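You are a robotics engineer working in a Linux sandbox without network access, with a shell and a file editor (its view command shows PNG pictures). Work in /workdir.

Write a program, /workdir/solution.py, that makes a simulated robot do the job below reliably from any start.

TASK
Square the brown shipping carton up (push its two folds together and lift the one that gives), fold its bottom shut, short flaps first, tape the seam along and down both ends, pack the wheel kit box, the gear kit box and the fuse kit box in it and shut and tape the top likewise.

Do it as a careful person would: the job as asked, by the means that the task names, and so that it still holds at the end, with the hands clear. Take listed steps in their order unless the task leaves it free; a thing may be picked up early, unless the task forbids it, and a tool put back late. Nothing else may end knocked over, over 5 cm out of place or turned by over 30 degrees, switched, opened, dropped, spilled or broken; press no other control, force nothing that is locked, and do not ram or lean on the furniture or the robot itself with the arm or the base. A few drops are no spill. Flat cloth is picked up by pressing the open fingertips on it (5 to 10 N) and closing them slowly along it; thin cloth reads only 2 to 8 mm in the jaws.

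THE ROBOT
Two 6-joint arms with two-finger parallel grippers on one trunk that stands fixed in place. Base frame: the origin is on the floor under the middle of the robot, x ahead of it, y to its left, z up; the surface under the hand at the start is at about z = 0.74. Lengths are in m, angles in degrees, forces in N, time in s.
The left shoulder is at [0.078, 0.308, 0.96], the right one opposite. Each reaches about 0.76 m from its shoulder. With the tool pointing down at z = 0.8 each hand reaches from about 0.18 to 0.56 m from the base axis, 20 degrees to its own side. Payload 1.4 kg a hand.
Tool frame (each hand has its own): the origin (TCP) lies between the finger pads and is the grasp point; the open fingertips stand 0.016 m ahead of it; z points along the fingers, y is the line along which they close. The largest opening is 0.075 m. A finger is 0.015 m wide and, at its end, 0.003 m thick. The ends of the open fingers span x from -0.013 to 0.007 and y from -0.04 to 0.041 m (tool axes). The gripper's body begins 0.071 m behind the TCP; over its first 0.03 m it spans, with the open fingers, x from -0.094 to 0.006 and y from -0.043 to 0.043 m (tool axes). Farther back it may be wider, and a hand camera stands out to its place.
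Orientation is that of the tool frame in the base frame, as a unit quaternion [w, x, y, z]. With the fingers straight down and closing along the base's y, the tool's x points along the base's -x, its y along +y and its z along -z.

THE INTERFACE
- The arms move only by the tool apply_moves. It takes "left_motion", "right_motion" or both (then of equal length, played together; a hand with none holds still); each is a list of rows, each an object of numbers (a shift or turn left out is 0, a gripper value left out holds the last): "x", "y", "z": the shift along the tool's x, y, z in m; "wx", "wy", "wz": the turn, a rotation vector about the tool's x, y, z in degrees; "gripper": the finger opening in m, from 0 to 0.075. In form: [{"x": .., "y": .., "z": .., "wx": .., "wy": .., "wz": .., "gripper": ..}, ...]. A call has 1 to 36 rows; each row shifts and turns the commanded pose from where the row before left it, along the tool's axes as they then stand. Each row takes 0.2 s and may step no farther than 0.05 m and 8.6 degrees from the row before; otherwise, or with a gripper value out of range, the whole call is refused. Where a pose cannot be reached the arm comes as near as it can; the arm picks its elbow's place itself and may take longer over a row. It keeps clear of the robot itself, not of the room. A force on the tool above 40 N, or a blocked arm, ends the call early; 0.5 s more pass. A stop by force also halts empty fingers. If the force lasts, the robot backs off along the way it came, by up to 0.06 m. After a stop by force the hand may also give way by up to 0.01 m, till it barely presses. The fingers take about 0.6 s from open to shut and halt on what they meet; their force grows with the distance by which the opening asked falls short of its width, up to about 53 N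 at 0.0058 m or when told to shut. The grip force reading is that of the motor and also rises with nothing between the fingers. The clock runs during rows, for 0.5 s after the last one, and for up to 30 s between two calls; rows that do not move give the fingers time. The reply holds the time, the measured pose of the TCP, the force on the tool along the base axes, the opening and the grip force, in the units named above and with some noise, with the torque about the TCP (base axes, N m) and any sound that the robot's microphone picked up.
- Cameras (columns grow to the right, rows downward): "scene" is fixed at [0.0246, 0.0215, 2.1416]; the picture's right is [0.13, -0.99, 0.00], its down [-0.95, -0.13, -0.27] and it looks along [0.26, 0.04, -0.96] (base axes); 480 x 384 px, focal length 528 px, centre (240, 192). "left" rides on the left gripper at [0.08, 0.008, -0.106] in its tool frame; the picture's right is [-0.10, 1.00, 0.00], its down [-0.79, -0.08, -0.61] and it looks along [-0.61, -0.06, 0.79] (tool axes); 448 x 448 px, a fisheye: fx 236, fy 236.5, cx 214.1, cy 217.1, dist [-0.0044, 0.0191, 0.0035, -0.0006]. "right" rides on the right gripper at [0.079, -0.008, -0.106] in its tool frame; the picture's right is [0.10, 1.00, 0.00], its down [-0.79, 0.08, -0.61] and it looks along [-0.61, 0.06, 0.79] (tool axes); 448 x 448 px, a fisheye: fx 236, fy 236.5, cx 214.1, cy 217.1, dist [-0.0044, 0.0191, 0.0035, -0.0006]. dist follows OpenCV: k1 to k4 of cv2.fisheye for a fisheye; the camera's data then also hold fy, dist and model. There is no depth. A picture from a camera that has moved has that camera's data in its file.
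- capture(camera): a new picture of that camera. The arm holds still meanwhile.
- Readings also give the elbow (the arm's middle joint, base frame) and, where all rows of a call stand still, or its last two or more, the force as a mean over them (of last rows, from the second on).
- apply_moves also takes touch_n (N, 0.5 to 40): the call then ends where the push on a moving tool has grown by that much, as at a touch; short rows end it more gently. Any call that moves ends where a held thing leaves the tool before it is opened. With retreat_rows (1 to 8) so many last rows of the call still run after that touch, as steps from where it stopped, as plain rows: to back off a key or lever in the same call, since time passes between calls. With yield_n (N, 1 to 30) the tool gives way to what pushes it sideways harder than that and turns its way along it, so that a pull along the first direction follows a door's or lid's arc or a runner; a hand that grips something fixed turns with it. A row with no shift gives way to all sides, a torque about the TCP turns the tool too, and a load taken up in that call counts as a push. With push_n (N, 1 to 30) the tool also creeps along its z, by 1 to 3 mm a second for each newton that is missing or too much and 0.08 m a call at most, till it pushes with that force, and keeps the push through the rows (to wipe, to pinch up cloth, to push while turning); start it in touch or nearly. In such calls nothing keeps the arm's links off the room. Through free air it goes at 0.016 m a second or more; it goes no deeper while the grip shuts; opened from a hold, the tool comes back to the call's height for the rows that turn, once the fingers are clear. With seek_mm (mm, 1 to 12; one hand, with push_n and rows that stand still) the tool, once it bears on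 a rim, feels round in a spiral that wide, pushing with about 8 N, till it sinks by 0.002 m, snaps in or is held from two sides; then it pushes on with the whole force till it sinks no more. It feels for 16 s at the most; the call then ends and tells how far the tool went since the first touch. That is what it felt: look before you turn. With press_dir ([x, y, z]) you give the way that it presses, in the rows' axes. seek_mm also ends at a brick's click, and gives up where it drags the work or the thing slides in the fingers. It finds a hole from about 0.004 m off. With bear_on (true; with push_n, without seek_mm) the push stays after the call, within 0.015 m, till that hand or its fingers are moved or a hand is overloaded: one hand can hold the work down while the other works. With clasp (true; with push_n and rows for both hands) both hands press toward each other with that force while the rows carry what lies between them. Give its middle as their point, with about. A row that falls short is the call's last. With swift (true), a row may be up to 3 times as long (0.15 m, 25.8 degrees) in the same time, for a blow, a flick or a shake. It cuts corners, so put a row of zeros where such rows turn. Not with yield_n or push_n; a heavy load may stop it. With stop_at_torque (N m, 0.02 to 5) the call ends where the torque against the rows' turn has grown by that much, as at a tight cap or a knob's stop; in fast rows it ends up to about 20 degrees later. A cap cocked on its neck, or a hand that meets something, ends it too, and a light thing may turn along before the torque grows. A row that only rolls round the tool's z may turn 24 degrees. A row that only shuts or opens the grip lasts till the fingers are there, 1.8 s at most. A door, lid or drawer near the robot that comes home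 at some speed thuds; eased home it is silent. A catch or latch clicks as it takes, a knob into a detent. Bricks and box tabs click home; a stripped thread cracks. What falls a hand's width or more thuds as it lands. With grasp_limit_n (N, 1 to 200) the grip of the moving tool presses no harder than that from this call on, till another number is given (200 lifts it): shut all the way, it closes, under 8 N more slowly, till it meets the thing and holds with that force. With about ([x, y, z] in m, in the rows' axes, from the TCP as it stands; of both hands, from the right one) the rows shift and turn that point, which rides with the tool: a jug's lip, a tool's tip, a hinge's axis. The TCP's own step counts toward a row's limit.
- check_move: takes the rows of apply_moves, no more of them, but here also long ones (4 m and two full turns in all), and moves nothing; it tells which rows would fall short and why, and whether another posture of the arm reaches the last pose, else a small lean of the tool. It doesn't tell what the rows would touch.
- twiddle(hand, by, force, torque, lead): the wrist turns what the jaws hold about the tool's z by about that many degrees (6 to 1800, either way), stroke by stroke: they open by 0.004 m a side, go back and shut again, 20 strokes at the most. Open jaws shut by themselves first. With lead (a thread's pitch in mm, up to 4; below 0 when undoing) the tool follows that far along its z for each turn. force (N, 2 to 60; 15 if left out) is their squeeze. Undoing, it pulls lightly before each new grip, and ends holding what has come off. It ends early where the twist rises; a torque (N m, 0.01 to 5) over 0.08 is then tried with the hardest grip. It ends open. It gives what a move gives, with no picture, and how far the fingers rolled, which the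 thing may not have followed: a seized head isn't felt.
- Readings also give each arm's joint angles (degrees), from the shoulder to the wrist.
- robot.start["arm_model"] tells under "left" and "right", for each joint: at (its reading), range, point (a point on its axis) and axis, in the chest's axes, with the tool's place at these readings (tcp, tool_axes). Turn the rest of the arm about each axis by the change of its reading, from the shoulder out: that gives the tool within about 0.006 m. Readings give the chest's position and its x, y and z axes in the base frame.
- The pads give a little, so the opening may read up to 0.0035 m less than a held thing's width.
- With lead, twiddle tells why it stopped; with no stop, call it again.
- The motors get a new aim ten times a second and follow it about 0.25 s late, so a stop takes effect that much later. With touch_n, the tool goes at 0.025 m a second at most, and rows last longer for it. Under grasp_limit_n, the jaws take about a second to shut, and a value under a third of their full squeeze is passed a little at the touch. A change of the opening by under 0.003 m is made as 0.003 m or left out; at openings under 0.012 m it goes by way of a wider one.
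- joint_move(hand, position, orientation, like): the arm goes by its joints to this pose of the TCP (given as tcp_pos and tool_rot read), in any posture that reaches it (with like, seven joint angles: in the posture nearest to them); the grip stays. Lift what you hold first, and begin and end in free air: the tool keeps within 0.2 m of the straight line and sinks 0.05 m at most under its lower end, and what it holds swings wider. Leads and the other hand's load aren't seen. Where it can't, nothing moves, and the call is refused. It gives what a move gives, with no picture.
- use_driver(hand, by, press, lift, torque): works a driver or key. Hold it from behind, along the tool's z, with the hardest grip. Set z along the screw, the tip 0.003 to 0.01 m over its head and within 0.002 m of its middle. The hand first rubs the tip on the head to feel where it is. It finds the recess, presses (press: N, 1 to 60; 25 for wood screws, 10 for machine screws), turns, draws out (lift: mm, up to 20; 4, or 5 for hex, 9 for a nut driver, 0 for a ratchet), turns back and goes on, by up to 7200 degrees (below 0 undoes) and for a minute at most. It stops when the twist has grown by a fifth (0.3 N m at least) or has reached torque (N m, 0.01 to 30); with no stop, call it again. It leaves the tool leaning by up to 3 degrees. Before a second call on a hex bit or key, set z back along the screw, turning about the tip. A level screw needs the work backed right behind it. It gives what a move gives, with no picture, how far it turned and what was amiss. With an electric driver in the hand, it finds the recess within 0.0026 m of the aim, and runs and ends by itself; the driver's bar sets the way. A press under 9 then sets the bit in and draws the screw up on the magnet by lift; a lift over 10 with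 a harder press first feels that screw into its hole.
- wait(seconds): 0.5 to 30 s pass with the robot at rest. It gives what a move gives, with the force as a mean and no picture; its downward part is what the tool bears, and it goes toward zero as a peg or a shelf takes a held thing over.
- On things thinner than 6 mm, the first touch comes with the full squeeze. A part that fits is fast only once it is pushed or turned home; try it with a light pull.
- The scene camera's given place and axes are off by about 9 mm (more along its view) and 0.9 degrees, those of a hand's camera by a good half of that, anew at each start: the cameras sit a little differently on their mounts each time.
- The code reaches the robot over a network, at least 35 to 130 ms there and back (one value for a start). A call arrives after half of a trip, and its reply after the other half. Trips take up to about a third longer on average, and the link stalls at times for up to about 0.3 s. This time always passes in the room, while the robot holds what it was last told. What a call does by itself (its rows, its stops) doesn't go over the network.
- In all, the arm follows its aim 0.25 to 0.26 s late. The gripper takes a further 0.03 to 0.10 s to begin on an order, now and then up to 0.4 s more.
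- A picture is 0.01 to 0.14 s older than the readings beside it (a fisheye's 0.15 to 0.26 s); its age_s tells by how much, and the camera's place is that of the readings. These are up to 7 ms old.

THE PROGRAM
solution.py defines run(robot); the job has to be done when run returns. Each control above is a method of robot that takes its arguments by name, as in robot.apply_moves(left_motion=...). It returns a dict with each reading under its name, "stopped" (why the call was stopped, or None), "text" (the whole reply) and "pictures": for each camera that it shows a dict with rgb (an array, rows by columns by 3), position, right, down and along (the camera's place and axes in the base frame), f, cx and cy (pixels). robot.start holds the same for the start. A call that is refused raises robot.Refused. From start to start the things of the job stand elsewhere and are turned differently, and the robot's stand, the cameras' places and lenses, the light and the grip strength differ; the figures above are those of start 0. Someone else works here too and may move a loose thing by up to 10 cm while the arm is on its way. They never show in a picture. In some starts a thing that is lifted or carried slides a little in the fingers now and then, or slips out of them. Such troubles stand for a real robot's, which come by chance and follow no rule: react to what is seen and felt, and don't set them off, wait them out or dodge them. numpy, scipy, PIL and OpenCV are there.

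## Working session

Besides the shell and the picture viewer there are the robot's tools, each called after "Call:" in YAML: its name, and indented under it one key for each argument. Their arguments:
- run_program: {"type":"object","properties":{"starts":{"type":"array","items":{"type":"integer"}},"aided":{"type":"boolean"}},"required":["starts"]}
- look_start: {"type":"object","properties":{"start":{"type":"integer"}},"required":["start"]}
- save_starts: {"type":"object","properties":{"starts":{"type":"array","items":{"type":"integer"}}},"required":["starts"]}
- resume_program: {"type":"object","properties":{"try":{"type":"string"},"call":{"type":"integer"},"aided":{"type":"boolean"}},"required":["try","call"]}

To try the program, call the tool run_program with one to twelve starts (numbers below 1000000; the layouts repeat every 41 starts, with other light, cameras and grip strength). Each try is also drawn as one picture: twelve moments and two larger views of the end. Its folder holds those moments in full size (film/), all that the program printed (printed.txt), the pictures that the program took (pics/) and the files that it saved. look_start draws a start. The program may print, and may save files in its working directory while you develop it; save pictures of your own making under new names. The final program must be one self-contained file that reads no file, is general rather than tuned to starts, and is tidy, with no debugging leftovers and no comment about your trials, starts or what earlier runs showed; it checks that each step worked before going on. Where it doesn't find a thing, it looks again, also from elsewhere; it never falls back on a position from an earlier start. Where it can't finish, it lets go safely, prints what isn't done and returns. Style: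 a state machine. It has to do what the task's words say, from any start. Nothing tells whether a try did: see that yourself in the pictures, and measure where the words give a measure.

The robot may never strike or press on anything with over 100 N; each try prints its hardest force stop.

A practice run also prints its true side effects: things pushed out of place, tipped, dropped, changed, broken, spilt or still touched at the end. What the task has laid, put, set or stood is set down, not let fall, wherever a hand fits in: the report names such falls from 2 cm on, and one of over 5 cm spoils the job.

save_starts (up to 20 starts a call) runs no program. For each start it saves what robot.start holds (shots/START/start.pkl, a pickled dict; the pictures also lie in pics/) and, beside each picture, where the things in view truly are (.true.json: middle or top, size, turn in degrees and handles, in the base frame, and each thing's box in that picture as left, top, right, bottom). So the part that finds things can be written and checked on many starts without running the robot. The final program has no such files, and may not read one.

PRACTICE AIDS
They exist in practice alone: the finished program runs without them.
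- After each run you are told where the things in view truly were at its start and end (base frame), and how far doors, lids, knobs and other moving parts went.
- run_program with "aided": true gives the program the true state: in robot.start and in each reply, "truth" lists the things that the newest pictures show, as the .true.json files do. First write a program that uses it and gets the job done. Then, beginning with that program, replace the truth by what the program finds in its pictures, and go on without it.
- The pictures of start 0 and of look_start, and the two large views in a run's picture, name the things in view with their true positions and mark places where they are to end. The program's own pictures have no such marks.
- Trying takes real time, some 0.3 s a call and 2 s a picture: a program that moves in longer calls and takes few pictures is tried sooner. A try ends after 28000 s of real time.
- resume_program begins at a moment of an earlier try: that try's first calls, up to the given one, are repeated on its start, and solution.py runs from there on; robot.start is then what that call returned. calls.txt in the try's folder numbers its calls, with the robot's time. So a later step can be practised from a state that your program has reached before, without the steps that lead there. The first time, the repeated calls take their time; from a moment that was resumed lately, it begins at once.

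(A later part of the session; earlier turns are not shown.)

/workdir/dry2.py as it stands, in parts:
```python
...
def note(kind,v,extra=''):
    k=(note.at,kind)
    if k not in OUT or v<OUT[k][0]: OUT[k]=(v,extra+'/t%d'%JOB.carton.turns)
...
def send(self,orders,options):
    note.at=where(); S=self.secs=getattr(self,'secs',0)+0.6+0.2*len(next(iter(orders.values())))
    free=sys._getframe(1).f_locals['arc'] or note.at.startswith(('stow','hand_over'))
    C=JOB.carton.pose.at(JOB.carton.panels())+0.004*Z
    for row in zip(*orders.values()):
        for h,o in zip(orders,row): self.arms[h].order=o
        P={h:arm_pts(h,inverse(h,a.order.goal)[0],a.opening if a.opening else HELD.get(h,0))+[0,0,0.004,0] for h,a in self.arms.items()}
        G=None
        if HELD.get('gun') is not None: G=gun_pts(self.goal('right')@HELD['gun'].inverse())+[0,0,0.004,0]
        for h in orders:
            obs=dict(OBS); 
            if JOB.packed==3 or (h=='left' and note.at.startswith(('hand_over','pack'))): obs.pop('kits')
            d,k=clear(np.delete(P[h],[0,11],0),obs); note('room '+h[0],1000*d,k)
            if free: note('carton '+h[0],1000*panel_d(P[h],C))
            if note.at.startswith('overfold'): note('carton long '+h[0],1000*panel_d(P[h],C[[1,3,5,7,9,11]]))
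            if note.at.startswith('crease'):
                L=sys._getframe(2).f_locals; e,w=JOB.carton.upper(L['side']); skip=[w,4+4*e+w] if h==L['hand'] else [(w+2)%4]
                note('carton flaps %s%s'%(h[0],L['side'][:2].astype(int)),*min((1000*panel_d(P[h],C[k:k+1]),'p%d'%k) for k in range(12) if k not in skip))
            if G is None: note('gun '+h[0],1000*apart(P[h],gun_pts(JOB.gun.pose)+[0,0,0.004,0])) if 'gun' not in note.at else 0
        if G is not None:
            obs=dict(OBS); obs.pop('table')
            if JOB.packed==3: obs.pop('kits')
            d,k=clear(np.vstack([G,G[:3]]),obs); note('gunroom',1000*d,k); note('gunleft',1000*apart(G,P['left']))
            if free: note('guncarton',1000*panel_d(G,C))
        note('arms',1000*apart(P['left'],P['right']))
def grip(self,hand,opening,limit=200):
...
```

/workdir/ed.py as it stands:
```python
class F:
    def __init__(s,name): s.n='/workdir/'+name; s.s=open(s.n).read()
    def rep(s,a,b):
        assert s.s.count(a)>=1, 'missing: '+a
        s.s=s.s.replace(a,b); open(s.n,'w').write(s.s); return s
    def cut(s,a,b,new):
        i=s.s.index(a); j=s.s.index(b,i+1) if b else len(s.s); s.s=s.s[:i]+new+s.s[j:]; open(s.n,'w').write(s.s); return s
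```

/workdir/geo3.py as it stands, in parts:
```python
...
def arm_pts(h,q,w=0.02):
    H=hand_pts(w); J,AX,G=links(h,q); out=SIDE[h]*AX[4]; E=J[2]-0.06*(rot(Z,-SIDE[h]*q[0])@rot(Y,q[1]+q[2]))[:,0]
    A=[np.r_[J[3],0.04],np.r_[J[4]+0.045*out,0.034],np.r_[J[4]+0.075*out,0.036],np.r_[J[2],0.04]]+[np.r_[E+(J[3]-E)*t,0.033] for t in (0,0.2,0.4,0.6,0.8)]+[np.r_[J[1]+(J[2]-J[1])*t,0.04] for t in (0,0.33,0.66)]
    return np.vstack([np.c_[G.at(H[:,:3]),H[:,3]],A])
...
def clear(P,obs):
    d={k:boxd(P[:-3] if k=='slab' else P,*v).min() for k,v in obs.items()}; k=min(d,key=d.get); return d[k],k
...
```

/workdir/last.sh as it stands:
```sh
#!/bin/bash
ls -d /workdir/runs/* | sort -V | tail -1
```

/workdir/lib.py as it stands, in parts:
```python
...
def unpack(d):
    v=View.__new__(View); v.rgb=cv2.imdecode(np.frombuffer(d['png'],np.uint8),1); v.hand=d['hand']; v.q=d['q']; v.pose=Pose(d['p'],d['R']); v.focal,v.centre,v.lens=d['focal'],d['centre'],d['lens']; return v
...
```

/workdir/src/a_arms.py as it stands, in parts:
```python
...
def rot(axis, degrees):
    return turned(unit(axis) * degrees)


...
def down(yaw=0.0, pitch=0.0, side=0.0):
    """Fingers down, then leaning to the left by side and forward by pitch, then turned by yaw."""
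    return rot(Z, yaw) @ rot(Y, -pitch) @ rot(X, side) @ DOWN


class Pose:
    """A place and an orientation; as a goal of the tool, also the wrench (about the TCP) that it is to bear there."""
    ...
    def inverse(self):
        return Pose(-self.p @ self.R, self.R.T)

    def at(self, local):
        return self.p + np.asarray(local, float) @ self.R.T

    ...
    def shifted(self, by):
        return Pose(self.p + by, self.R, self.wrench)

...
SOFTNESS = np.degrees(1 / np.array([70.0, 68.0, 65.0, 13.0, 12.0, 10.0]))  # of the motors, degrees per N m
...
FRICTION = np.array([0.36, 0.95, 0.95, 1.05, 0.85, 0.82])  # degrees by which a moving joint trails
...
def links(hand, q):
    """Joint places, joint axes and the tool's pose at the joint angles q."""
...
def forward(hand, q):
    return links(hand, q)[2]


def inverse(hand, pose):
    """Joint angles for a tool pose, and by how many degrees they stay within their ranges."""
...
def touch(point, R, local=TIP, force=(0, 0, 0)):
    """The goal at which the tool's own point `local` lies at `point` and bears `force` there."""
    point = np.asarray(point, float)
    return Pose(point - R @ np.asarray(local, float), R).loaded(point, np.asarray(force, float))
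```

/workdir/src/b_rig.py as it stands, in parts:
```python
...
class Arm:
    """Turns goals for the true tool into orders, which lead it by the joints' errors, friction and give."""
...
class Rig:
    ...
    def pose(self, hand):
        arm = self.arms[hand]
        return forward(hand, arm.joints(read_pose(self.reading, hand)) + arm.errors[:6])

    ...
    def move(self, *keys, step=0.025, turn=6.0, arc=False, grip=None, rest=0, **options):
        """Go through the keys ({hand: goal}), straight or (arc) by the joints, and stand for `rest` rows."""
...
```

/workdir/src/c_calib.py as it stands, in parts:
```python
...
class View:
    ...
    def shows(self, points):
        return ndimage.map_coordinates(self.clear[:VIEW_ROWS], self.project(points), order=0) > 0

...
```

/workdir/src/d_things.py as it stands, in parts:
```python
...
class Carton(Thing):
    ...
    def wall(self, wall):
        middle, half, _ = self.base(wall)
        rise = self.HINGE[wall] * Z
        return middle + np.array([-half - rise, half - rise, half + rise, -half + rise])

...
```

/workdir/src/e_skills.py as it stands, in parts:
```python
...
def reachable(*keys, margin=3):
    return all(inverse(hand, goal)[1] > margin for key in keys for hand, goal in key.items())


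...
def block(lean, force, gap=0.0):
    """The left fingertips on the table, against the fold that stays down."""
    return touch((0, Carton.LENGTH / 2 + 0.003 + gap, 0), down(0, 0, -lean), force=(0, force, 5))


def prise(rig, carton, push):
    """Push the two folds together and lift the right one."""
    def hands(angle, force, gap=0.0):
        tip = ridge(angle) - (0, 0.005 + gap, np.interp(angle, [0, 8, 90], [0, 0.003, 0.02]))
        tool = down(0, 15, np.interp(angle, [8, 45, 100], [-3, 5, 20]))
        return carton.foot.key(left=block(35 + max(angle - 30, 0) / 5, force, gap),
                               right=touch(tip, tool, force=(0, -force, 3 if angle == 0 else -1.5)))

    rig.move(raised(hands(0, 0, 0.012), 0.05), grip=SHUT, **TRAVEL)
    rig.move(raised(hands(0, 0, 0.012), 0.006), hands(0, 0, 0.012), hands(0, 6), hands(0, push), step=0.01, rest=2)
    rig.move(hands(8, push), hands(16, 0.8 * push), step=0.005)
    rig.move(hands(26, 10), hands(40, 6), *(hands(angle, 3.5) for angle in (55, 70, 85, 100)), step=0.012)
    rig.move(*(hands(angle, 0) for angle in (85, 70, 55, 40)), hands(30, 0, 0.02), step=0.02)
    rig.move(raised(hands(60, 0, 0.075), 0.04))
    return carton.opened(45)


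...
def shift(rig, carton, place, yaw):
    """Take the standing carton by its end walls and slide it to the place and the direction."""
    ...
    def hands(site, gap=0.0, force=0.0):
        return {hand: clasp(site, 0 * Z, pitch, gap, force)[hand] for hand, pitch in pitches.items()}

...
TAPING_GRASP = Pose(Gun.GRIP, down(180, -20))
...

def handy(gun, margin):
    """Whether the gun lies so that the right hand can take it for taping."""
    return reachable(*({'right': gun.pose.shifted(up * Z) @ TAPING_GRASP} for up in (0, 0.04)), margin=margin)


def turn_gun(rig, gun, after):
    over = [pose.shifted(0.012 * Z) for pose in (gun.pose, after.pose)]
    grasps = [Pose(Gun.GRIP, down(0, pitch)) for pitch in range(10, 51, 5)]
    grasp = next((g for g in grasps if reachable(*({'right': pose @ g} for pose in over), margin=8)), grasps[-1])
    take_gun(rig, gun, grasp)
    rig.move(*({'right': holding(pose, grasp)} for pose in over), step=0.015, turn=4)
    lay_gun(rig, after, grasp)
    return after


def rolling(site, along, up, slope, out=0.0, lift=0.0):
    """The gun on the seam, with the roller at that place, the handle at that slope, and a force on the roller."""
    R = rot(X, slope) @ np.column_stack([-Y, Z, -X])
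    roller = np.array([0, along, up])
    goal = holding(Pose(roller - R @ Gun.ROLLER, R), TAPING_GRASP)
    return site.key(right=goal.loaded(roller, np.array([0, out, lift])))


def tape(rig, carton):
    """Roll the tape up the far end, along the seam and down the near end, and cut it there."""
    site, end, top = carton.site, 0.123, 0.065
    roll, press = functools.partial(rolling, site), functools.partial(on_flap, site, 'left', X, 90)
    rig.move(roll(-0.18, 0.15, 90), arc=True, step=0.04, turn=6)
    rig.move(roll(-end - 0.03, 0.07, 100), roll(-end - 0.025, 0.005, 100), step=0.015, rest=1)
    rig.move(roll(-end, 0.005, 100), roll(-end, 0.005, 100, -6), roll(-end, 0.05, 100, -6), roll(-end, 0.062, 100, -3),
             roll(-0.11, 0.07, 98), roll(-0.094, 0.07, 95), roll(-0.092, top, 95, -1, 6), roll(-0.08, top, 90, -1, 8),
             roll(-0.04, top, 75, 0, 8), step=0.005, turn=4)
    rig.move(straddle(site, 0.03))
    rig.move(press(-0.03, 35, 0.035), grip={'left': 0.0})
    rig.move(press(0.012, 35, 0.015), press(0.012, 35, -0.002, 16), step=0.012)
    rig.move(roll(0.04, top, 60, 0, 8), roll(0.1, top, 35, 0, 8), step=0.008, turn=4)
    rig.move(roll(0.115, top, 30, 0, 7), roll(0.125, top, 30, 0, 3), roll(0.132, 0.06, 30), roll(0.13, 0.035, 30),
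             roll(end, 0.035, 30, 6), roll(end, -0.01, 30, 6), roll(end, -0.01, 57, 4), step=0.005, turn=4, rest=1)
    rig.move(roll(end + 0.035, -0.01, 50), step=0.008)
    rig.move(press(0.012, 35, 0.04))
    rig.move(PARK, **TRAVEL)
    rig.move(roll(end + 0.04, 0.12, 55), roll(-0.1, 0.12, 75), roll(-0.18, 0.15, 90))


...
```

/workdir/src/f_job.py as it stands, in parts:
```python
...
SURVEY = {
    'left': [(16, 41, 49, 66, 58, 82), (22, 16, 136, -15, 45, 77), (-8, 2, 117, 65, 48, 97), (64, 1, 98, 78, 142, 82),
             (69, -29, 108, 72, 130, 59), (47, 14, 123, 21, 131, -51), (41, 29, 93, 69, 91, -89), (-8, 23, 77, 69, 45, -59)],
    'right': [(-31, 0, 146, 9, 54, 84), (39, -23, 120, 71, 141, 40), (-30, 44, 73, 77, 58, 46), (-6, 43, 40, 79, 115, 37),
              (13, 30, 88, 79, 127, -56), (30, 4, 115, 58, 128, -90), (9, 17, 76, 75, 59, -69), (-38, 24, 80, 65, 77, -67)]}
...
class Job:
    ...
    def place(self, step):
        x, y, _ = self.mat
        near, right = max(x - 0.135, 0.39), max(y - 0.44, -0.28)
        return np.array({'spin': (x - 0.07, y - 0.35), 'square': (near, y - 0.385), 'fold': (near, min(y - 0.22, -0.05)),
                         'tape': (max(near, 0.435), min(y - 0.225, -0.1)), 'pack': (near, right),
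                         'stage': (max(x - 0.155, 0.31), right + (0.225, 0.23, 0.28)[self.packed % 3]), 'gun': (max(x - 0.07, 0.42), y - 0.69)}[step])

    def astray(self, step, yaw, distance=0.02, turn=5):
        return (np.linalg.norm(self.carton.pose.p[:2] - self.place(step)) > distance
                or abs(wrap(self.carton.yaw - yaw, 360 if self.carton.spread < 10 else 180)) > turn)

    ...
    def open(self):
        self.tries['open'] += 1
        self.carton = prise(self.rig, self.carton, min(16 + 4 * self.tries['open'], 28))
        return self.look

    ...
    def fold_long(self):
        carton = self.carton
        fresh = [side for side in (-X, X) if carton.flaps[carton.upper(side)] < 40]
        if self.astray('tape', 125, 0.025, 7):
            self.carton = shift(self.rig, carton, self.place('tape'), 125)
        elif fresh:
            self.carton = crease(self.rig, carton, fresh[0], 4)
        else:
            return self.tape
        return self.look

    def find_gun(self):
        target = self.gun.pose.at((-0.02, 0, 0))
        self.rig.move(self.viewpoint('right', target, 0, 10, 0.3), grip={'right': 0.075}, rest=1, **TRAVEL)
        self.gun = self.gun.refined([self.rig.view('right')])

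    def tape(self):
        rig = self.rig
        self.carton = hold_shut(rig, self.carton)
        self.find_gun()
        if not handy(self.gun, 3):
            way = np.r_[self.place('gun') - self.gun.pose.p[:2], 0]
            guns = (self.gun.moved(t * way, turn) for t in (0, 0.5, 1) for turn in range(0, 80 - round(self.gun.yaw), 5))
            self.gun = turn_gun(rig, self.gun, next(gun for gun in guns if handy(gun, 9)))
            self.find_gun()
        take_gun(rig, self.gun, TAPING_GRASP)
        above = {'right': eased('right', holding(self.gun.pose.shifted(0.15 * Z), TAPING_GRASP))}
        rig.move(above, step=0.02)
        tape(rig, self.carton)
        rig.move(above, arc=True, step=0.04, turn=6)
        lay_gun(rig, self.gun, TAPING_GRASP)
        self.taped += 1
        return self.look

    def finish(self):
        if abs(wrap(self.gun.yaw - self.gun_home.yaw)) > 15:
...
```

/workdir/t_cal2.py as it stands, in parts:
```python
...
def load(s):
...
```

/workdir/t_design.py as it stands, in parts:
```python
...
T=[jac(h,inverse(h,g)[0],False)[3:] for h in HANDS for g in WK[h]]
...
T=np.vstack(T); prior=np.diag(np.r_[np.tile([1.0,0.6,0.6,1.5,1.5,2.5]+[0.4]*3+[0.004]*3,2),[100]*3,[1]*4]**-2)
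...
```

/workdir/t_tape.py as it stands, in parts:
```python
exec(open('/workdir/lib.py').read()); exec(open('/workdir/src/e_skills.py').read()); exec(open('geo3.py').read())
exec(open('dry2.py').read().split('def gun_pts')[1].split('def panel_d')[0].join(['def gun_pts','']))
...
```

Call:
resume_program:
  try: "056_start6"
  call: 136

```text
start 6: the program ran to its end; ended at 336 s after 152 calls; force stops 0; side effects: order carton back bottom is still touched; order gun is still touched; picture: runs/058_start6/film.png
truly, at the start (base frame, m): brown shipping carton middle [0.35, -0.13, 0.742], turned -76.0 degrees; wheel kit box middle [0.375, 0.235, 0.765], turned -90.0 degrees; brown shipping carton inside top [0.306, -0.14, 0.818], turned -76.0 degrees; gear kit box middle [0.467, 0.235, 0.768], turned -90.0 degrees; fuse kit box middle [0.287, 0.235, 0.762], turned -90.0 degrees; brown shipping carton left bottom flap middle [0.259, -0.115, 0.748], turned to 0.0 degrees (shut 90.0, open 0.0); brown shipping carton left wall middle [0.342, -0.095, 0.748], turned to 2.0 degrees (shut 90.0, open 0.0); brown shipping carton front bottom flap middle [0.263, -0.15, 0.742], turned to 0.0 degrees (shut 90.0, open 0.0); order board middle [0.375, 0.235, 0.744], turned -90.0 degrees; brown shipping carton left top flap middle [0.424, -0.076, 0.748], turned to 0.0 degrees (shut 90.0, open 0.0); brown shipping carton front top flap middle [0.436, -0.109, 0.742], turned to 0.0 degrees (shut 90.0, open 0.0); brown shipping carton back wall middle [0.385, -0.275, 0.751], turned to 178.0 degrees (shut 90.0, open 0.0); brown shipping carton back bottom flap middle [0.298, -0.296, 0.751], turned to 0.0 degrees (shut 90.0, open 0.0); brown shipping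 carton back top flap middle [0.471, -0.255, 0.751], turned to 0.0 degrees (shut 90.0, open 0.0); sanding block middle [0.46, 0.45, 0.865], turned -90.0 degrees; oak board middle [0.3, 0.49, 0.865], turned -90.0 degrees
truly, at the end (base frame, m): brown shipping carton middle [0.36, -0.154, 0.866], turned -53.0 degrees; wheel kit box middle [0.375, 0.235, 0.765], turned -90.0 degrees; brown shipping carton inside top [0.422, -0.109, 0.911], turned -53.0 degrees; gear kit box middle [0.467, 0.235, 0.768], turned -90.0 degrees; fuse kit box middle [0.287, 0.235, 0.762], turned -90.0 degrees; brown shipping carton left bottom flap middle [0.378, -0.052, 0.908], turned to 98.4 degrees (shut 90.0, open 0.0); brown shipping carton back bottom flap middle [0.456, -0.091, 0.917], turned to 90.5 degrees (shut 90.0, open 0.0); red tape gun middle [0.455, -0.16, 1.081], turned -47.0 degrees; brown shipping carton back wall middle [0.487, -0.068, 0.866], turned to 92.5 degrees (shut 90.0, open 0.0); brown shipping carton left wall middle [0.357, -0.021, 0.866], turned to 87.5 degrees (shut 90.0, open 0.0); brown shipping carton front bottom flap middle [0.391, -0.132, 0.917], turned to 90.5 degrees (shut 90.0, open 0.0); brown shipping carton right bottom flap middle [0.469, -0.17, 0.908], turned to 97.5 degrees (shut 90.0, open 0.0); brown shipping carton back top flap middle [0.487, -0.068, 0.778], turned to 0.0 degrees (shut 90.0, open 0.0); brown shipping carton left top flap middle [0.357, -0.021, 0.782], turned to -0.0 degrees (shut 90.0, open 0.0); brown shipping carton right wall middle [0.49, -0.201, 0.866], turned to 87.5 degrees (shut 90.0, open 0.0); brown shipping carton front top flap middle [0.361, -0.154, 0.778], turned to 1.5 degrees (shut 90.0, open 0.0)
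truly, parts that move: brown shipping carton left bottom flap turns from 90 (shut) to 0 (open) degrees: 0 at the start, 0 to 98.4 on the way, 98.4 at the end; brown shipping carton left wall turns from 90 (shut) to 0 (open) degrees: 2 at the start, 2 to 87.5 on the way, 87.5 at the end; brown shipping carton front bottom flap turns from 90 (shut) to 0 (open) degrees: 0 at the start, 0 to 90.5 on the way, 90.5 at the end; brown shipping carton left top flap turns from 90 (shut) to 0 (open) degrees: 0 at the start, 0 to 0 on the way, -0 at the end; brown shipping carton front top flap turns from 90 (shut) to 0 (open) degrees: 0 at the start, 0 to 2.1 on the way, 1.5 at the end; brown shipping carton back wall turns from 90 (shut) to 0 (open) degrees: 178 at the start, 92.5 to 178 on the way, 92.5 at the end; brown shipping carton back bottom flap turns from 90 (shut) to 0 (open) degrees: 0 at the start, 0 to 90.5 on the way, 90.5 at the end; brown shipping carton back top flap turns from 90 (shut) to 0 (open) degrees: 0 at the start, -0.4 to 0.9 on the way, 0 at the end
```

```bash
cd /workdir; grep -E '^P|!!' $(./last.sh)/log.txt | cut -c1-200
```

```text
P 0.435 -0.1 125 0.045 42 [('A', -40, ['6']), ('B', -40, ['6'])]
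P 0.435 -0.1 125 0.045 54 [('A', -16.0, ['6']), ('B', -16.0, ['6'])]
P 0.435 -0.1 125 0.085 42 [('A', -8.0, ['6']), ('B', -8.0, ['6'])]
P 0.435 -0.1 125 0.085 54 [('A', 0.0, ['6']), ('B', 16.0, ['6'])]
P 0.435 -0.13 125 0.045 42 [('A', -24.0, ['6']), ('B', -16.0, ['6'])]
P 0.435 -0.13 125 0.045 54 [('A', -24.0, ['6']), ('B', 8.0, ['6'])]
P 0.435 -0.13 125 0.085 42 [('A', 8.0, ['6']), ('B', 16.0, ['6'])]
P 0.435 -0.13 125 0.085 54 [('A', 0.0, ['6']), ('B', 32.0, ['6'])]
P 0.435 -0.13 129 0.045 42 [('A', 56.0, ['6']), ('B', 72.0, ['6'])]
P 0.435 -0.13 129 0.045 54 [('A', 32.0, ['4']), ('B', 48.0, ['10'])]
P 0.435 -0.13 129 0.085 42 [('A', 80.0, ['10']), ('B', 80.0, ['10'])]
P 0.435 -0.13 129 0.085 54 [('A', 48.0, ['5']), ('B', 72.0, ['4'])]
P 0.435 -0.16 127 0.045 42 [('A', 32.0, ['6']), ('B', 72.0, ['4'])]
P 0.435 -0.16 127 0.045 54 [('A', 32.0, ['4']), ('B', 56.0, ['4'])]
P 0.435 -0.16 127 0.085 42 [('A', 72.0, ['6']), ('B', 80.0, ['6'])]
P 0.435 -0.16 127 0.085 54 [('A', 48.0, ['5']), ('B', 72.0, ['4'])]
!! [('state', 1347), ('tape', 1199), ('tape', 986), ('_mv', 1394)] Trouble('probed')
```

```bash
cd /workdir && cat > /tmp/t2.py <<'E'
exec(open('t_tape2.py').read().split("if __name__=='__main__':\n  for")[0])
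def ferr(h,goal):
    q,m=inverse(h,goal); P,A,T=links(h,q); Jt=np.c_[np.cross(A,T.p-P),A]; M=np.linalg.inv(Jt)[:3]*(FRICTION/SOFTNESS)
    C=(Jt.T*np.radians(SOFTNESS))@Jt
    return q.round().astype(int).tolist(),np.abs(M).sum(1).round().tolist(),'mm/N y %.1f'%(1000*C[1,1])
for x,y in ((0.41,-0.138),(0.39,-0.115),(0.44,-0.115),(0.39,0.035)):
    for pitch,lean in ((0,35),(15,35),(25,35),(15,45)):
        print((x,y),pitch,lean,ferr('left',touch((x,y,0.736),down(0,pitch,-lean))))
print(ferr('right',touch((0.41,-0.515,0.736),down(0,15,-3))))
exec(open('src/f_job.py').read())
for q in SURVEY['right']:
    P=arm_pts('right',np.array(q,float),0.075); print(q,round((P[:,1]-P[:,3]).min(),3),forward('right',np.array(q,float)).at((0.08,0,-0.106)).round(2))
for yaw in (128,131):
  for a in ((-0.18,0.15,90),(-0.153,0.07,100),(-0.15,0.005,100),(-0.123,0.065,100),(-0.15,0.005,95)):
    print(yaw,a,[(lambda q,m:(q.round().astype(int).tolist(),round(m)))(*inverse('right',rolling(Pose([0.437,-0.145,z],rot(Z,yaw-90)),*a)['right'])) for z in (0.862,0.788)])
E
python3 /tmp/t2.py; cat t_design.py | head -60
```

```text
(0.41, -0.138) 0 35 ([40, 66, 65, 25, 64, 46], [13.0, 10.0, 3.0], 'mm/N y 4.6')
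(0.41, -0.138) 15 35 ([43, 57, 83, 5, 74, 43], [10.0, 9.0, 3.0], 'mm/N y 5.1')
(0.41, -0.138) 25 35 ([46, 54, 93, -8, 81, 41], [9.0, 8.0, 4.0], 'mm/N y 5.4')
(0.41, -0.138) 15 45 ([41, 57, 90, -9, 65, 44], [9.0, 8.0, 4.0], 'mm/N y 4.3')
(0.39, -0.115) 0 35 ([40, 59, 79, 18, 64, 45], [11.0, 8.0, 3.0], 'mm/N y 4.5')
(0.39, -0.115) 15 35 ([43, 52, 94, -1, 74, 43], [9.0, 8.0, 4.0], 'mm/N y 5.0')
(0.39, -0.115) 25 35 ([45, 49, 103, -13, 81, 41], [8.0, 8.0, 4.0], 'mm/N y 5.3')
(0.39, -0.115) 15 45 ([40, 53, 100, -14, 65, 43], [9.0, 7.0, 4.0], 'mm/N y 4.2')
(0.44, -0.115) 0 35 ([36, 69, 59, 30, 62, 42], [16.0, 10.0, 3.0], 'mm/N y 4.7')
(0.44, -0.115) 15 35 ([39, 59, 80, 8, 72, 40], [11.0, 8.0, 3.0], 'mm/N y 5.1')
(0.44, -0.115) 25 35 ([41, 55, 90, -6, 78, 37], [9.0, 8.0, 4.0], 'mm/N y 5.3')
(0.44, -0.115) 15 45 ([36, 59, 86, -5, 63, 40], [10.0, 7.0, 4.0], 'mm/N y 4.3')
(0.39, 0.035) 0 35 ([23, 47, 103, 14, 58, 28], [10.0, 4.0, 4.0], 'mm/N y 3.7')
(0.39, 0.035) 15 35 ([26, 40, 119, -8, 65, 28], [9.0, 5.0, 4.0], 'mm/N y 3.9')
(0.39, 0.035) 25 35 ([28, 37, 128, -23, 70, 27], [8.0, 5.0, 5.0], 'mm/N y 4.1')
(0.39, 0.035) 15 45 ([22, 43, 121, -16, 54, 26], [9.0, 4.0, 5.0], 'mm/N y 3.1')
([-31, 41, 104, 21, 85, -30], [9.0, 6.0, 4.0], 'mm/N y 5.6')
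(-31, 0, 146, 9, 54, 84) -0.494 [ 0.32 -0.3   1.  ]
(39, -23, 120, 71, 141, 40) -0.392 [ 0.14 -0.23  1.04]
(-30, 44, 73, 77, 58, 46) -0.588 [ 0.41 -0.38  1.04]
(-6, 43, 40, 79, 115, 37) -0.452 [ 0.45 -0.3   1.06]
(13, 30, 88, 79, 127, -56) -0.372 [ 0.39 -0.35  1.09]
(30, 4, 115, 58, 128, -90) -0.33 [ 0.37 -0.27  1.11]
(9, 17, 76, 75, 59, -69) -0.337 [ 0.41 -0.31  1.07]
(-38, 24, 80, 65, 77, -67) -0.624 [ 0.29 -0.6   1.04]
128 (-0.18, 0.15, 90) [([-14, 26, 43, 51, 42, -24], 14), ([-14, 17, 74, 29, 42, -24], 39)]
128 (-0.153, 0.07, 100) [([-16, 22, 71, 31, 37, -17], 34), ([-16, 21, 89, 13, 37, -17], 34)]
128 (-0.15, 0.005, 100) [([-16, 20, 88, 15, 37, -17], 34), ([-16, 24, 100, -1, 37, -17], 34)]
128 (-0.123, 0.065, 100) [([-14, 15, 81, 25, 39, -15], 36), ([-14, 16, 98, 8, 39, -15], 36)]
128 (-0.15, 0.005, 95) [([-14, 16, 94, 12, 41, -19], 38), ([-14, 19, 106, -4, 41, -19], 38)]
131 (-0.18, 0.15, 90) [([-14, 33, 33, 57, 40, -26], 4), ([-14, 21, 69, 32, 40, -26], 37)]
131 (-0.153, 0.07, 100) [([-15, 26, 65, 34, 35, -20], 32), ([-15, 24, 84, 17, 35, -20], 32)]
131 (-0.15, 0.005, 100) [([-15, 24, 83, 18, 36, -19], 33), ([-15, 27, 96, 3, 36, -19], 33)]
131 (-0.123, 0.065, 100) [([-13, 19, 77, 28, 37, -17], 34), ([-13, 19, 94, 11, 37, -17], 34)]
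131 (-0.15, 0.005, 95) [([-13, 19, 89, 15, 39, -21], 36), ([-13, 22, 102, -1, 39, -21], 36)]
exec(open('t_cal2.py').read().rsplit("\nif __name__",1)[0]); exec(open('geo3.py').read())
V,M=load(32); view=V[0]; mask=view.clear(); rng=np.random.default_rng(1)
OBS={}
for n,W in enumerate([(0.375,0.085),(0.375,0.285),(0.575,0.085),(0.475,0.085),(0.375,0.0)]):
    for k,v in room(W).items():
        if W[1] or k=='leaflet': OBS[k+str(n) if k!='slab' else k]=v
OBS['things']=B(0.1,0.9,-0.9,0.4,0.6,0.81)
def seen(h,q,P):
    cam=forward(h,q)@M[h]; uv=view.project(P,cam).round().astype(int); ok=(uv>5).all(1)&(uv<440).all(1); uv=np.clip(uv,0,447)
    d=P-cam.p; return ok&(mask[uv[:,1],uv[:,0]]>0)&(np.linalg.norm(d,axis=1)<0.55)&(-unit(d)[:,2]>0.55)
G=np.array([(x,y,0.76) for x in np.arange(0.25,0.7,0.05) for y in np.arange(-0.7,0.35,0.05)])
def jac(h,q,cam=True,local=(0,0,0)):
    f=(lambda e:camera_pose(h,q,M[h],e)) if cam else (lambda e:forward(h,q+e[:6])@Pose(local,np.eye(3)))
    P=f(np.zeros(12)); J=np.zeros((6,31)); o=12*HANDS.index(h)
    for m,s in enumerate(1e-3*np.eye(12)): O=f(s); J[:,o+m]=1e3*np.r_[rotvec(O.R@P.R.T),O.p-P.p]
    J[:3,24:27]=np.eye(3); J[3:,24:27]=np.radians(np.cross(np.eye(3),P.p-[0.4,0,0.8])).T; J[3:,27:30]=np.eye(3); J[3:,30]=P.p-[0.4,-0.1,0.8]
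    return J
C={}
for h in HANDS:
    C[h]=[]
    while len(C[h])<500:
        q=rng.uniform([-45,-30,40,-50,35,-100],[55,55,150,80,145,100]) if h=='right' else rng.uniform([-10,-30,40,-50,35,-100],[70,55,150,80,145,100])
        T=forward(h,q); cam=T@M[h]; d=T.R@unit([-0.1,0,1])
        if d[2]>-0.5: continue
        hit=cam.p+d*(0.75-cam.p[2])/d[2]
        if not(0.35<hit[0]<0.58 and ((-0.25<hit[1]<0.25) if h=='left' else (-0.6<hit[1]<-0.05))): continue
        A=arm_pts(h,q,0.075)
        if clear(A,OBS)[0]<0.045 or (A[:,1].min()<-0.0 if h=='left' else A[:,1].max()>-0.13): continue
        s=seen(h,q,G)
        if s.sum()<35: continue
        J=jac(h,q); C[h].append((q.round(),J.T@(J/np.array([.22]*3+[.001]*3)[:,None]**2),s))
WK=dict(left=[Pose([0.42,-0.03,0.77],down(0,0,-35)),Pose([0.4,-0.06,0.93],down(-50,42)),Pose([0.45,0.18,0.77],down(-90,0)),Pose([0.42,-0.03,0.92],down(-90,35)),Pose([0.42,-0.03,0.82],down(0,55,-38))],right=[Pose([0.42,-0.35,0.77],down()),Pose([0.36,-0.15,0.93],down(35,45)),Pose([0.42,-0.27,0.92],down(90,35)),Pose([0.42,-0.15,0.78],down(-90)),Pose([0.42,-0.26,0.82],down(0,55,38))])
T=[jac(h,inverse(h,g)[0],False)[3:] for h in HANDS for g in WK[h]]
T+=[jac('right',np.array(q,float),False,(-0.18,0.03,-0.065))[3:] for q in ([-7,18,92,14,38,-16],[88,3,123,-16,149,-44])]
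T=np.vstack(T); prior=np.diag(np.r_[np.tile([1.0,0.6,0.6,1.5,1.5,2.5]+[0.4]*3+[0.004]*3,2),[100]*3,[1]*4]**-2)
need=((G[:,1]>0.02)&(G[:,0]>0.27))|((G[:,1]<=0.02)&(G[:,0]<0.66))
def cost(S):
    H=prior+sum(C[h][k][1] for h in HANDS for k in S[h]); cov=sum(C[h][k][2].astype(int) for h in HANDS for k in S[h])
    return 1000*np.sqrt(np.trace(T@np.linalg.solve(H,T.T))/(len(T)/3))+2*np.maximum(3-cov[need],0).mean()
for n in (6,8,10):
    S={h:list(range(n)) for h in HANDS}
    for it in range(3):
        for h in HANDS:
            for m in range(n):
                def c(k): S[h][m]=k; return cost(S)
                S[h][m]=min(range(500),key=c)
    cov=sum(C[h][k][2].astype(int) for h in HANDS for k in S[h])
    print(n,cost(S),np.bincount(cov[need]))
    out={}
    for h,q0 in (('left',[0,5,95,80,90,0]),('right',[0,5,95,80,90,0])):
        Q=np.array([C[h][k][0] for k in S[h]]); best=None
        for t in range(20000):
            o=rng.permutation(n); path=np.vstack([q0,Q[o],q0]); L=np.abs(np.diff(path,axis=0)).max(1).sum()
            if best is None or L<best[0]:
                if min(clear(arm_pts(h,a+(b-a)*t,0.075),OBS)[0] for a,b in zip(path[1:-2],path[2:-1]) for t in (.25,.5,.75))>0.04: best=L,Q[o]
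        out[h]=best[1].astype(int).tolist(); print(best[0])
    print(out,flush=True)
```

```bash
cd /workdir && for d in 045_start32 045_start2 045_start6 045_start28 056_start6 056_start7; do echo $d; grep -E 'prise:(9|10|11) ' runs/$d/log.txt | cut -c5-110; done
```

```text
045_start32
#41 prise:9 l p[0.399 -0.030 0.733] e[-1 -3 -3] er[1 -0 -0] F[-5 27 -0] ff[0 25 5] g0
#41 prise:9 r p[0.397 -0.422 0.738] e[-3 -18 2] er[-5 0 -0] F[1 -32 10] ff[-0 -25 3] g0
eek prise:9 [0.404 -0.222 0.743] y91 t0 sp2 [0 0 -0 0][0 0 0 0]
#43 prise:10 l p[0.398 -0.033 0.735] e[-2 -6 -1] er[1 0 -0] F[1 16 6] ff[0 20 5] g0
#43 prise:10 r p[0.399 -0.410 0.778] e[-0 -11 5] er[-4 1 -0] F[-0 -19 0] ff[-0 -20 -2] g0
eek prise:10 [0.404 -0.218 0.763] y91 t0 sp17 [0 0 -0 0][0 0 0 0]
#45 prise:11 l p[0.402 -0.034 0.737] e[2 -7 1] er[-1 -1 -0] F[1 -0 5] ff[0 3 5] g0
#45 prise:11 r p[0.401 -0.218 0.872] e[1 10 8] er[2 -1 0] F[0 -3 2] ff[-0 -3 -2] g0
eek prise:11 [0.409 -0.119 0.817] y90 t0+2 sp108 [0 0 -0 0][0 0 -0 0]
045_start2
#53 prise:9 l p[0.396 -0.145 0.733] e[-9 -5 -3] er[1 0 -0] F[-7 31 2] ff[2 25 5] g0
#53 prise:9 r p[0.375 -0.536 0.740] e[0 -19 4] er[-5 -0 -0] F[-2 -31 10] ff[-2 -25 3] g0
eek prise:9 [0.465 -0.340 0.742] y88 t0 sp2 [-0 0 -0 -0][0 0 0 0]
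#55 prise:10 l p[0.393 -0.147 0.736] e[-12 -7 0] er[1 1 -1] F[6 12 6] ff[2 20 5] g0
#55 prise:10 r p[0.383 -0.522 0.779] e[7 -11 7] er[-4 -0 0] F[-1 -18 1] ff[-2 -20 -2] g0
eek prise:10 [0.467 -0.334 0.763] y89 t0 sp18 [1 1 -0 -0][0 0 0 0]
#57 prise:11 l p[0.398 -0.150 0.738] e[-7 -10 2] er[-2 0 -1] F[6 -4 1] ff[0 3 5] g0
#57 prise:11 r p[0.388 -0.332 0.868] e[-0 9 4] er[1 -0 1] F[5 -5 0] ff[-0 -3 -2] g0
eek prise:11 [0.479 -0.240 0.815] y88 t0+2 sp108 [2 -0 4 0][0 0 0 0]
045_start6
#35 prise:9 l p[0.383 0.026 0.739] e[3 -8 3] er[-2 -0 -0] F[2 -2 -1] ff[-0 25 5] g0
#35 prise:9 r p[0.380 -0.354 0.738] e[-7 -10 2] er[-2 1 -0] F[0 -1 0] ff[0 -25 3] g0
045_start28
#65 prise:9 l p[0.395 -0.107 0.732] e[-8 -3 -4] er[1 0 -0] F[-2 26 -0] ff[0 25 5] g0
#65 prise:9 r p[0.398 -0.503 0.741] e[1 -21 5] er[-5 -1 -0] F[-1 -32 9] ff[-0 -25 3] g0
eek prise:9 [0.404 -0.300 0.743] y90 t0 sp2 [0 0 -0 0][0 0 -0 0]
#67 prise:10 l p[0.394 -0.110 0.733] e[-9 -6 -3] er[1 0 -1] F[-3 18 5] ff[0 20 5] g0
#67 prise:10 r p[0.403 -0.489 0.782] e[6 -13 9] er[-4 -1 -0] F[-1 -18 1] ff[-0 -20 -2] g0
eek prise:10 [0.406 -0.295 0.764] y91 t0 sp19 [0 0 0 0][0 0 -0 0]
#69 prise:11 l p[0.399 -0.111 0.734] e[-4 -7 -2] er[-1 0 -1] F[2 -1 4] ff[0 3 5] g0
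#69 prise:11 r p[0.398 -0.299 0.869] e[-2 7 5] er[2 -0 1] F[5 -5 2] ff[-0 -3 -2] g0
eek prise:11 [0.406 -0.198 0.815] y91 t0 sp108 [0 0 0 0][0 0 -0 0]
056_start6
#35 prise:9 l p[0.380 0.033 0.735] e[1 -6 -1] er[1 -1 0] F[0 18 -2] ff[0 20 5] g0
#35 prise:9 r p[0.385 -0.359 0.741] e[-3 -20 5] er[-5 1 0] F[-1 -27 12] ff[0 -20 3] g0
#36 prise:10 l p[0.381 0.032 0.737] e[2 -7 1] er[0 0 0] F[4 11 4] ff[0 16 5] g0
#36 prise:10 r p[0.381 -0.344 0.775] e[-7 -11 2] er[-4 2 0] F[-2 -14 -2] ff[0 -16 -2] g0
#37 prise:11 l p[0.383 0.034 0.738] e[3 -5 2] er[-1 -2 -1] F[2 0 7] ff[0 3 5] g0
#37 prise:11 r p[0.389 -0.154 0.874] e[5 9 10] er[2 -1 1] F[-2 -3 3] ff[0 -3 -2] g0
056_start7
#35 prise:9 l p[0.376 0.045 0.732] e[-7 -3 -4] er[1 1 -1] F[-4 20 -1] ff[-1 20 5] g0
#35 prise:9 r p[0.399 -0.346 0.737] e[0 -16 1] er[-5 0 0] F[0 -28 8] ff[1 -20 3] g0
#36 prise:10 l p[0.376 0.043 0.733] e[-7 -5 -3] er[1 1 -1] F[-2 12 3] ff[-1 16 5] g0
#36 prise:10 r p[0.402 -0.331 0.780] e[3 -6 7] er[-4 0 0] F[0 -14 -1] ff[1 -16 -2] g0
#37 prise:11 l p[0.379 0.044 0.734] e[-4 -4 -2] er[0 0 -1] F[0 0 6] ff[0 3 5] g0
#37 prise:11 r p[0.395 -0.143 0.873] e[3 11 9] er[2 -1 1] F[-4 -3 0] ff[0 -3 -2] g0
```

```bash
cd /workdir && cat > /tmp/t2.py <<'E'
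exec(open('t_tape2.py').read().split("if __name__=='__main__':\n  for")[0]); exec(open('src/f_job.py').read())
L=pickle.load(open('runs/056_start7/looks.pkl','rb')); v=unpack(L[0]['views'][1])
S=pickle.load(open('shots/7/start.pkl','rb')); M=Arm('right',S).mount
def cover(Q):
    G=np.array([[(x,y,0.77) for y in np.arange(-0.3,-0.76,-0.05)] for x in np.arange(0.3,0.71,0.1)]); c=0
    for q in Q:
        v.pose=forward('right',np.array(q,float))@M; c=c+(v.shows(G)&(np.linalg.norm(G-v.pose.p,axis=-1)<0.55))
    return c
Q=list(SURVEY['right']); print(cover(Q))
Q[2]=(-23,44,73,77,58,46); Q[7]=(-25,24,80,65,70,-67); print(cover(Q))
for q in (Q[2],Q[7]):
    P=arm_pts('right',np.array(q,float),0.075); print(q,round((P[:,1]-P[:,3]).min(),3))
E
python3 /tmp/t2.py
```

```text
[[4 3 3 5 5 4 4 4 2 1]
 [3 2 3 4 5 5 5 4 4 3]
 [4 2 3 3 4 4 4 4 3 3]
 [5 3 3 3 3 3 3 3 3 1]
 [5 5 5 4 4 3 1 2 1 1]]
[[4 3 3 5 3 3 3 4 2 1]
 [3 2 3 4 5 4 4 3 3 2]
 [3 3 4 4 5 4 4 3 2 2]
 [4 3 4 4 4 4 4 3 2 0]
 [5 4 4 5 5 4 2 2 0 0]]
(-23, 44, 73, 77, 58, 46) -0.533
(-25, 24, 80, 65, 70, -67) -0.554
```

```bash
cd /workdir && python3 - <<'E'
from ed import F
f=F('src/f_job.py')
f.rep("(-30, 44, 73, 77, 58, 46)","(-23, 44, 73, 77, 58, 46)").rep("(-38, 24, 80, 65, 77, -67)","(-25, 24, 80, 65, 70, -67)")
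f.rep("'tape': (max(near, 0.435), min(y - 0.225, -0.1))","'tape': (max(near, 0.44), min(y - 0.225, -0.145))")
f.rep("""self.astray('tape', 125, 0.025, 7):
            self.carton = shift(self.rig, carton, self.place('tape'), 125)""","""self.astray('tape', 128, 0.02, 4.5):
            self.carton = shift(self.rig, carton, self.place('tape'), 127)""")
f.rep("'gun': (max(x - 0.07, 0.42), y - 0.69)","'gun': (max(x - 0.07, 0.42), y - 0.64)")
f.rep("        if not handy(self.gun, 3):","        self.gun_home, wall = self.gun, self.mat[1] - 0.885\n        if not handy(self.gun, wall, 3):")
f.rep("for t in (0, 0.5, 1) for turn","for t in (0, 0.25, 0.5, 0.75, 1) for turn").rep("handy(gun, 9)","handy(gun, wall, 9)")
f.rep("        self.taped += 1\n","        self.taped += 1\n        self.find_gun()\n        self.gun = turn_gun(self.rig, self.gun, self.gun_home)\n")
e=F('src/e_skills.py')
e.rep("down(0, 0, -lean), force=(0, force, 5))","down(0, 15, -lean), force=(0, force, 5))")
e.rep("hands(0, 0, 0.012), hands(0, 6), hands(0, push), step=0.01, rest=2)","hands(0, 0, 0.012), *(hands(0, force) for force in range(6, push + 1)),\n             step=0.01, rest=2)")
e.cut("def handy","def turn_gun",'''def handy(gun, wall, margin):
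    """Whether the right hand can take the gun for taping where it lies, with its wrist motor clear of the wall."""
    goal = gun.pose @ TAPING_GRASP
    points, axes, _ = links('right', inverse('right', goal)[0])
    return (reachable({'right': goal}, {'right': goal.shifted(0.04 * Z)}, margin=margin)
            and (points[4] - 0.075 * axes[4])[1] > wall + 0.036 + 0.003 * margin)


''')
e.rep("""    roll, press = functools.partial(rolling, site), functools.partial(on_flap, site, 'left', X, 90)
""","""    roll, press = functools.partial(rolling, site), functools.partial(on_flap, site @ Pose(0.04 * Y, np.eye(3)), 'left', X, 90)
""")
e.rep("roll(-0.04, top, 75, 0, 8), step","roll(-0.04, top, 70, 0, 8), step")
e.cut("    rig.move(roll(0.04, top, 60, 0, 8)","    rig.move(press(0.012, 35, 0.04))","""    rig.move(roll(0, top, 55, 0, 8), roll(0.04, top, 38, 0, 8), roll(0.08, top, 28, 0, 8), step=0.008, turn=4)
    rig.move(roll(0.115, top, 25, 0, 7), roll(0.125, top, 25, 0, 3), roll(0.132, 0.06, 25), roll(0.13, 0.035, 28),
             roll(end, 0.035, 28, 6), roll(end, -0.008, 34, 6), roll(end, -0.008, 57, 4), step=0.005, turn=4, rest=1)
    rig.move(roll(end + 0.035, -0.005, 50), step=0.008)
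""")
d=F('dry2.py')
d.rep("        note('arms',","        if note.at.startswith(('shift','tumble','look')): note('cartonroom',*(lambda d,k:(1000*d,k))(*clear(np.c_[C.reshape(-1,3),np.zeros(48)],{k:v for k,v in OBS.items() if k!='table' and (k!='kits' or JOB.packed<3)})))\n        note('arms',").rep("LIM={","LIM={'cartonroom':10,")
E
export OMP_NUM_THREADS=1; time python3 dry2.py all | cut -c1-200 | grep -v 'carton flaps' | head -70
```

```text
secs 791.0000000000059 856.800000000007
tape:286                 gunleft   n=40  s0:23/t1 s1:23/t1 s2:23/t1 s3:23/t1
tape:286                 arms      n=40  s0:15/t3 s1:15/t3 s2:15/t3 s3:15/t3
tape:289                 gunleft   n=40  s0:14/t1 s1:14/t1 s2:14/t1 s3:14/t1
tape:289                 arms      n=40  s0:10/t3 s1:10/t3 s2:10/t3 s3:10/t3
tape:293                 room r    n=40  s0:2mast/t1 s1:2mast/t1 s2:2mast/t1 s3:2mast/t1
stow:350                 room r    n=14  s1:3kits/t3 s9:3kits/t3 s31:3kits/t3 s32:3kits/t3
stow:353                 carton r  n=40  s19:-24/t3 s26:-24/t3 s2:-24/t3 s4:-24/t3
tape:284                 guncarton n=4  s27:0/t1 s39:1/t1 s12:5/t1 s10:6/t1
tape:154                 guncarton n=4  s27:0/t1 s39:1/t1 s12:5/t1 s10:6/t1
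shift:156                gun r     n=3  s39:1/t3 s12:4/t3 s27:6/t3
lay_gun:251              room r    n=1  s28:6switch/t1
tape:152                 room r    n=1  s36:-6switch/t1
tape:284                 room r    n=1  s36:-1switch/t1
tape:154                 room r    n=1  s36:-6switch/t1
lay_gun:249              room r    n=1  s36:1switch/t1
look:58<survey           cartonroom n=1  s37:4leaflet/t0
real	2m37.476s
user	5m11.450s
sys	0m0.177s
```

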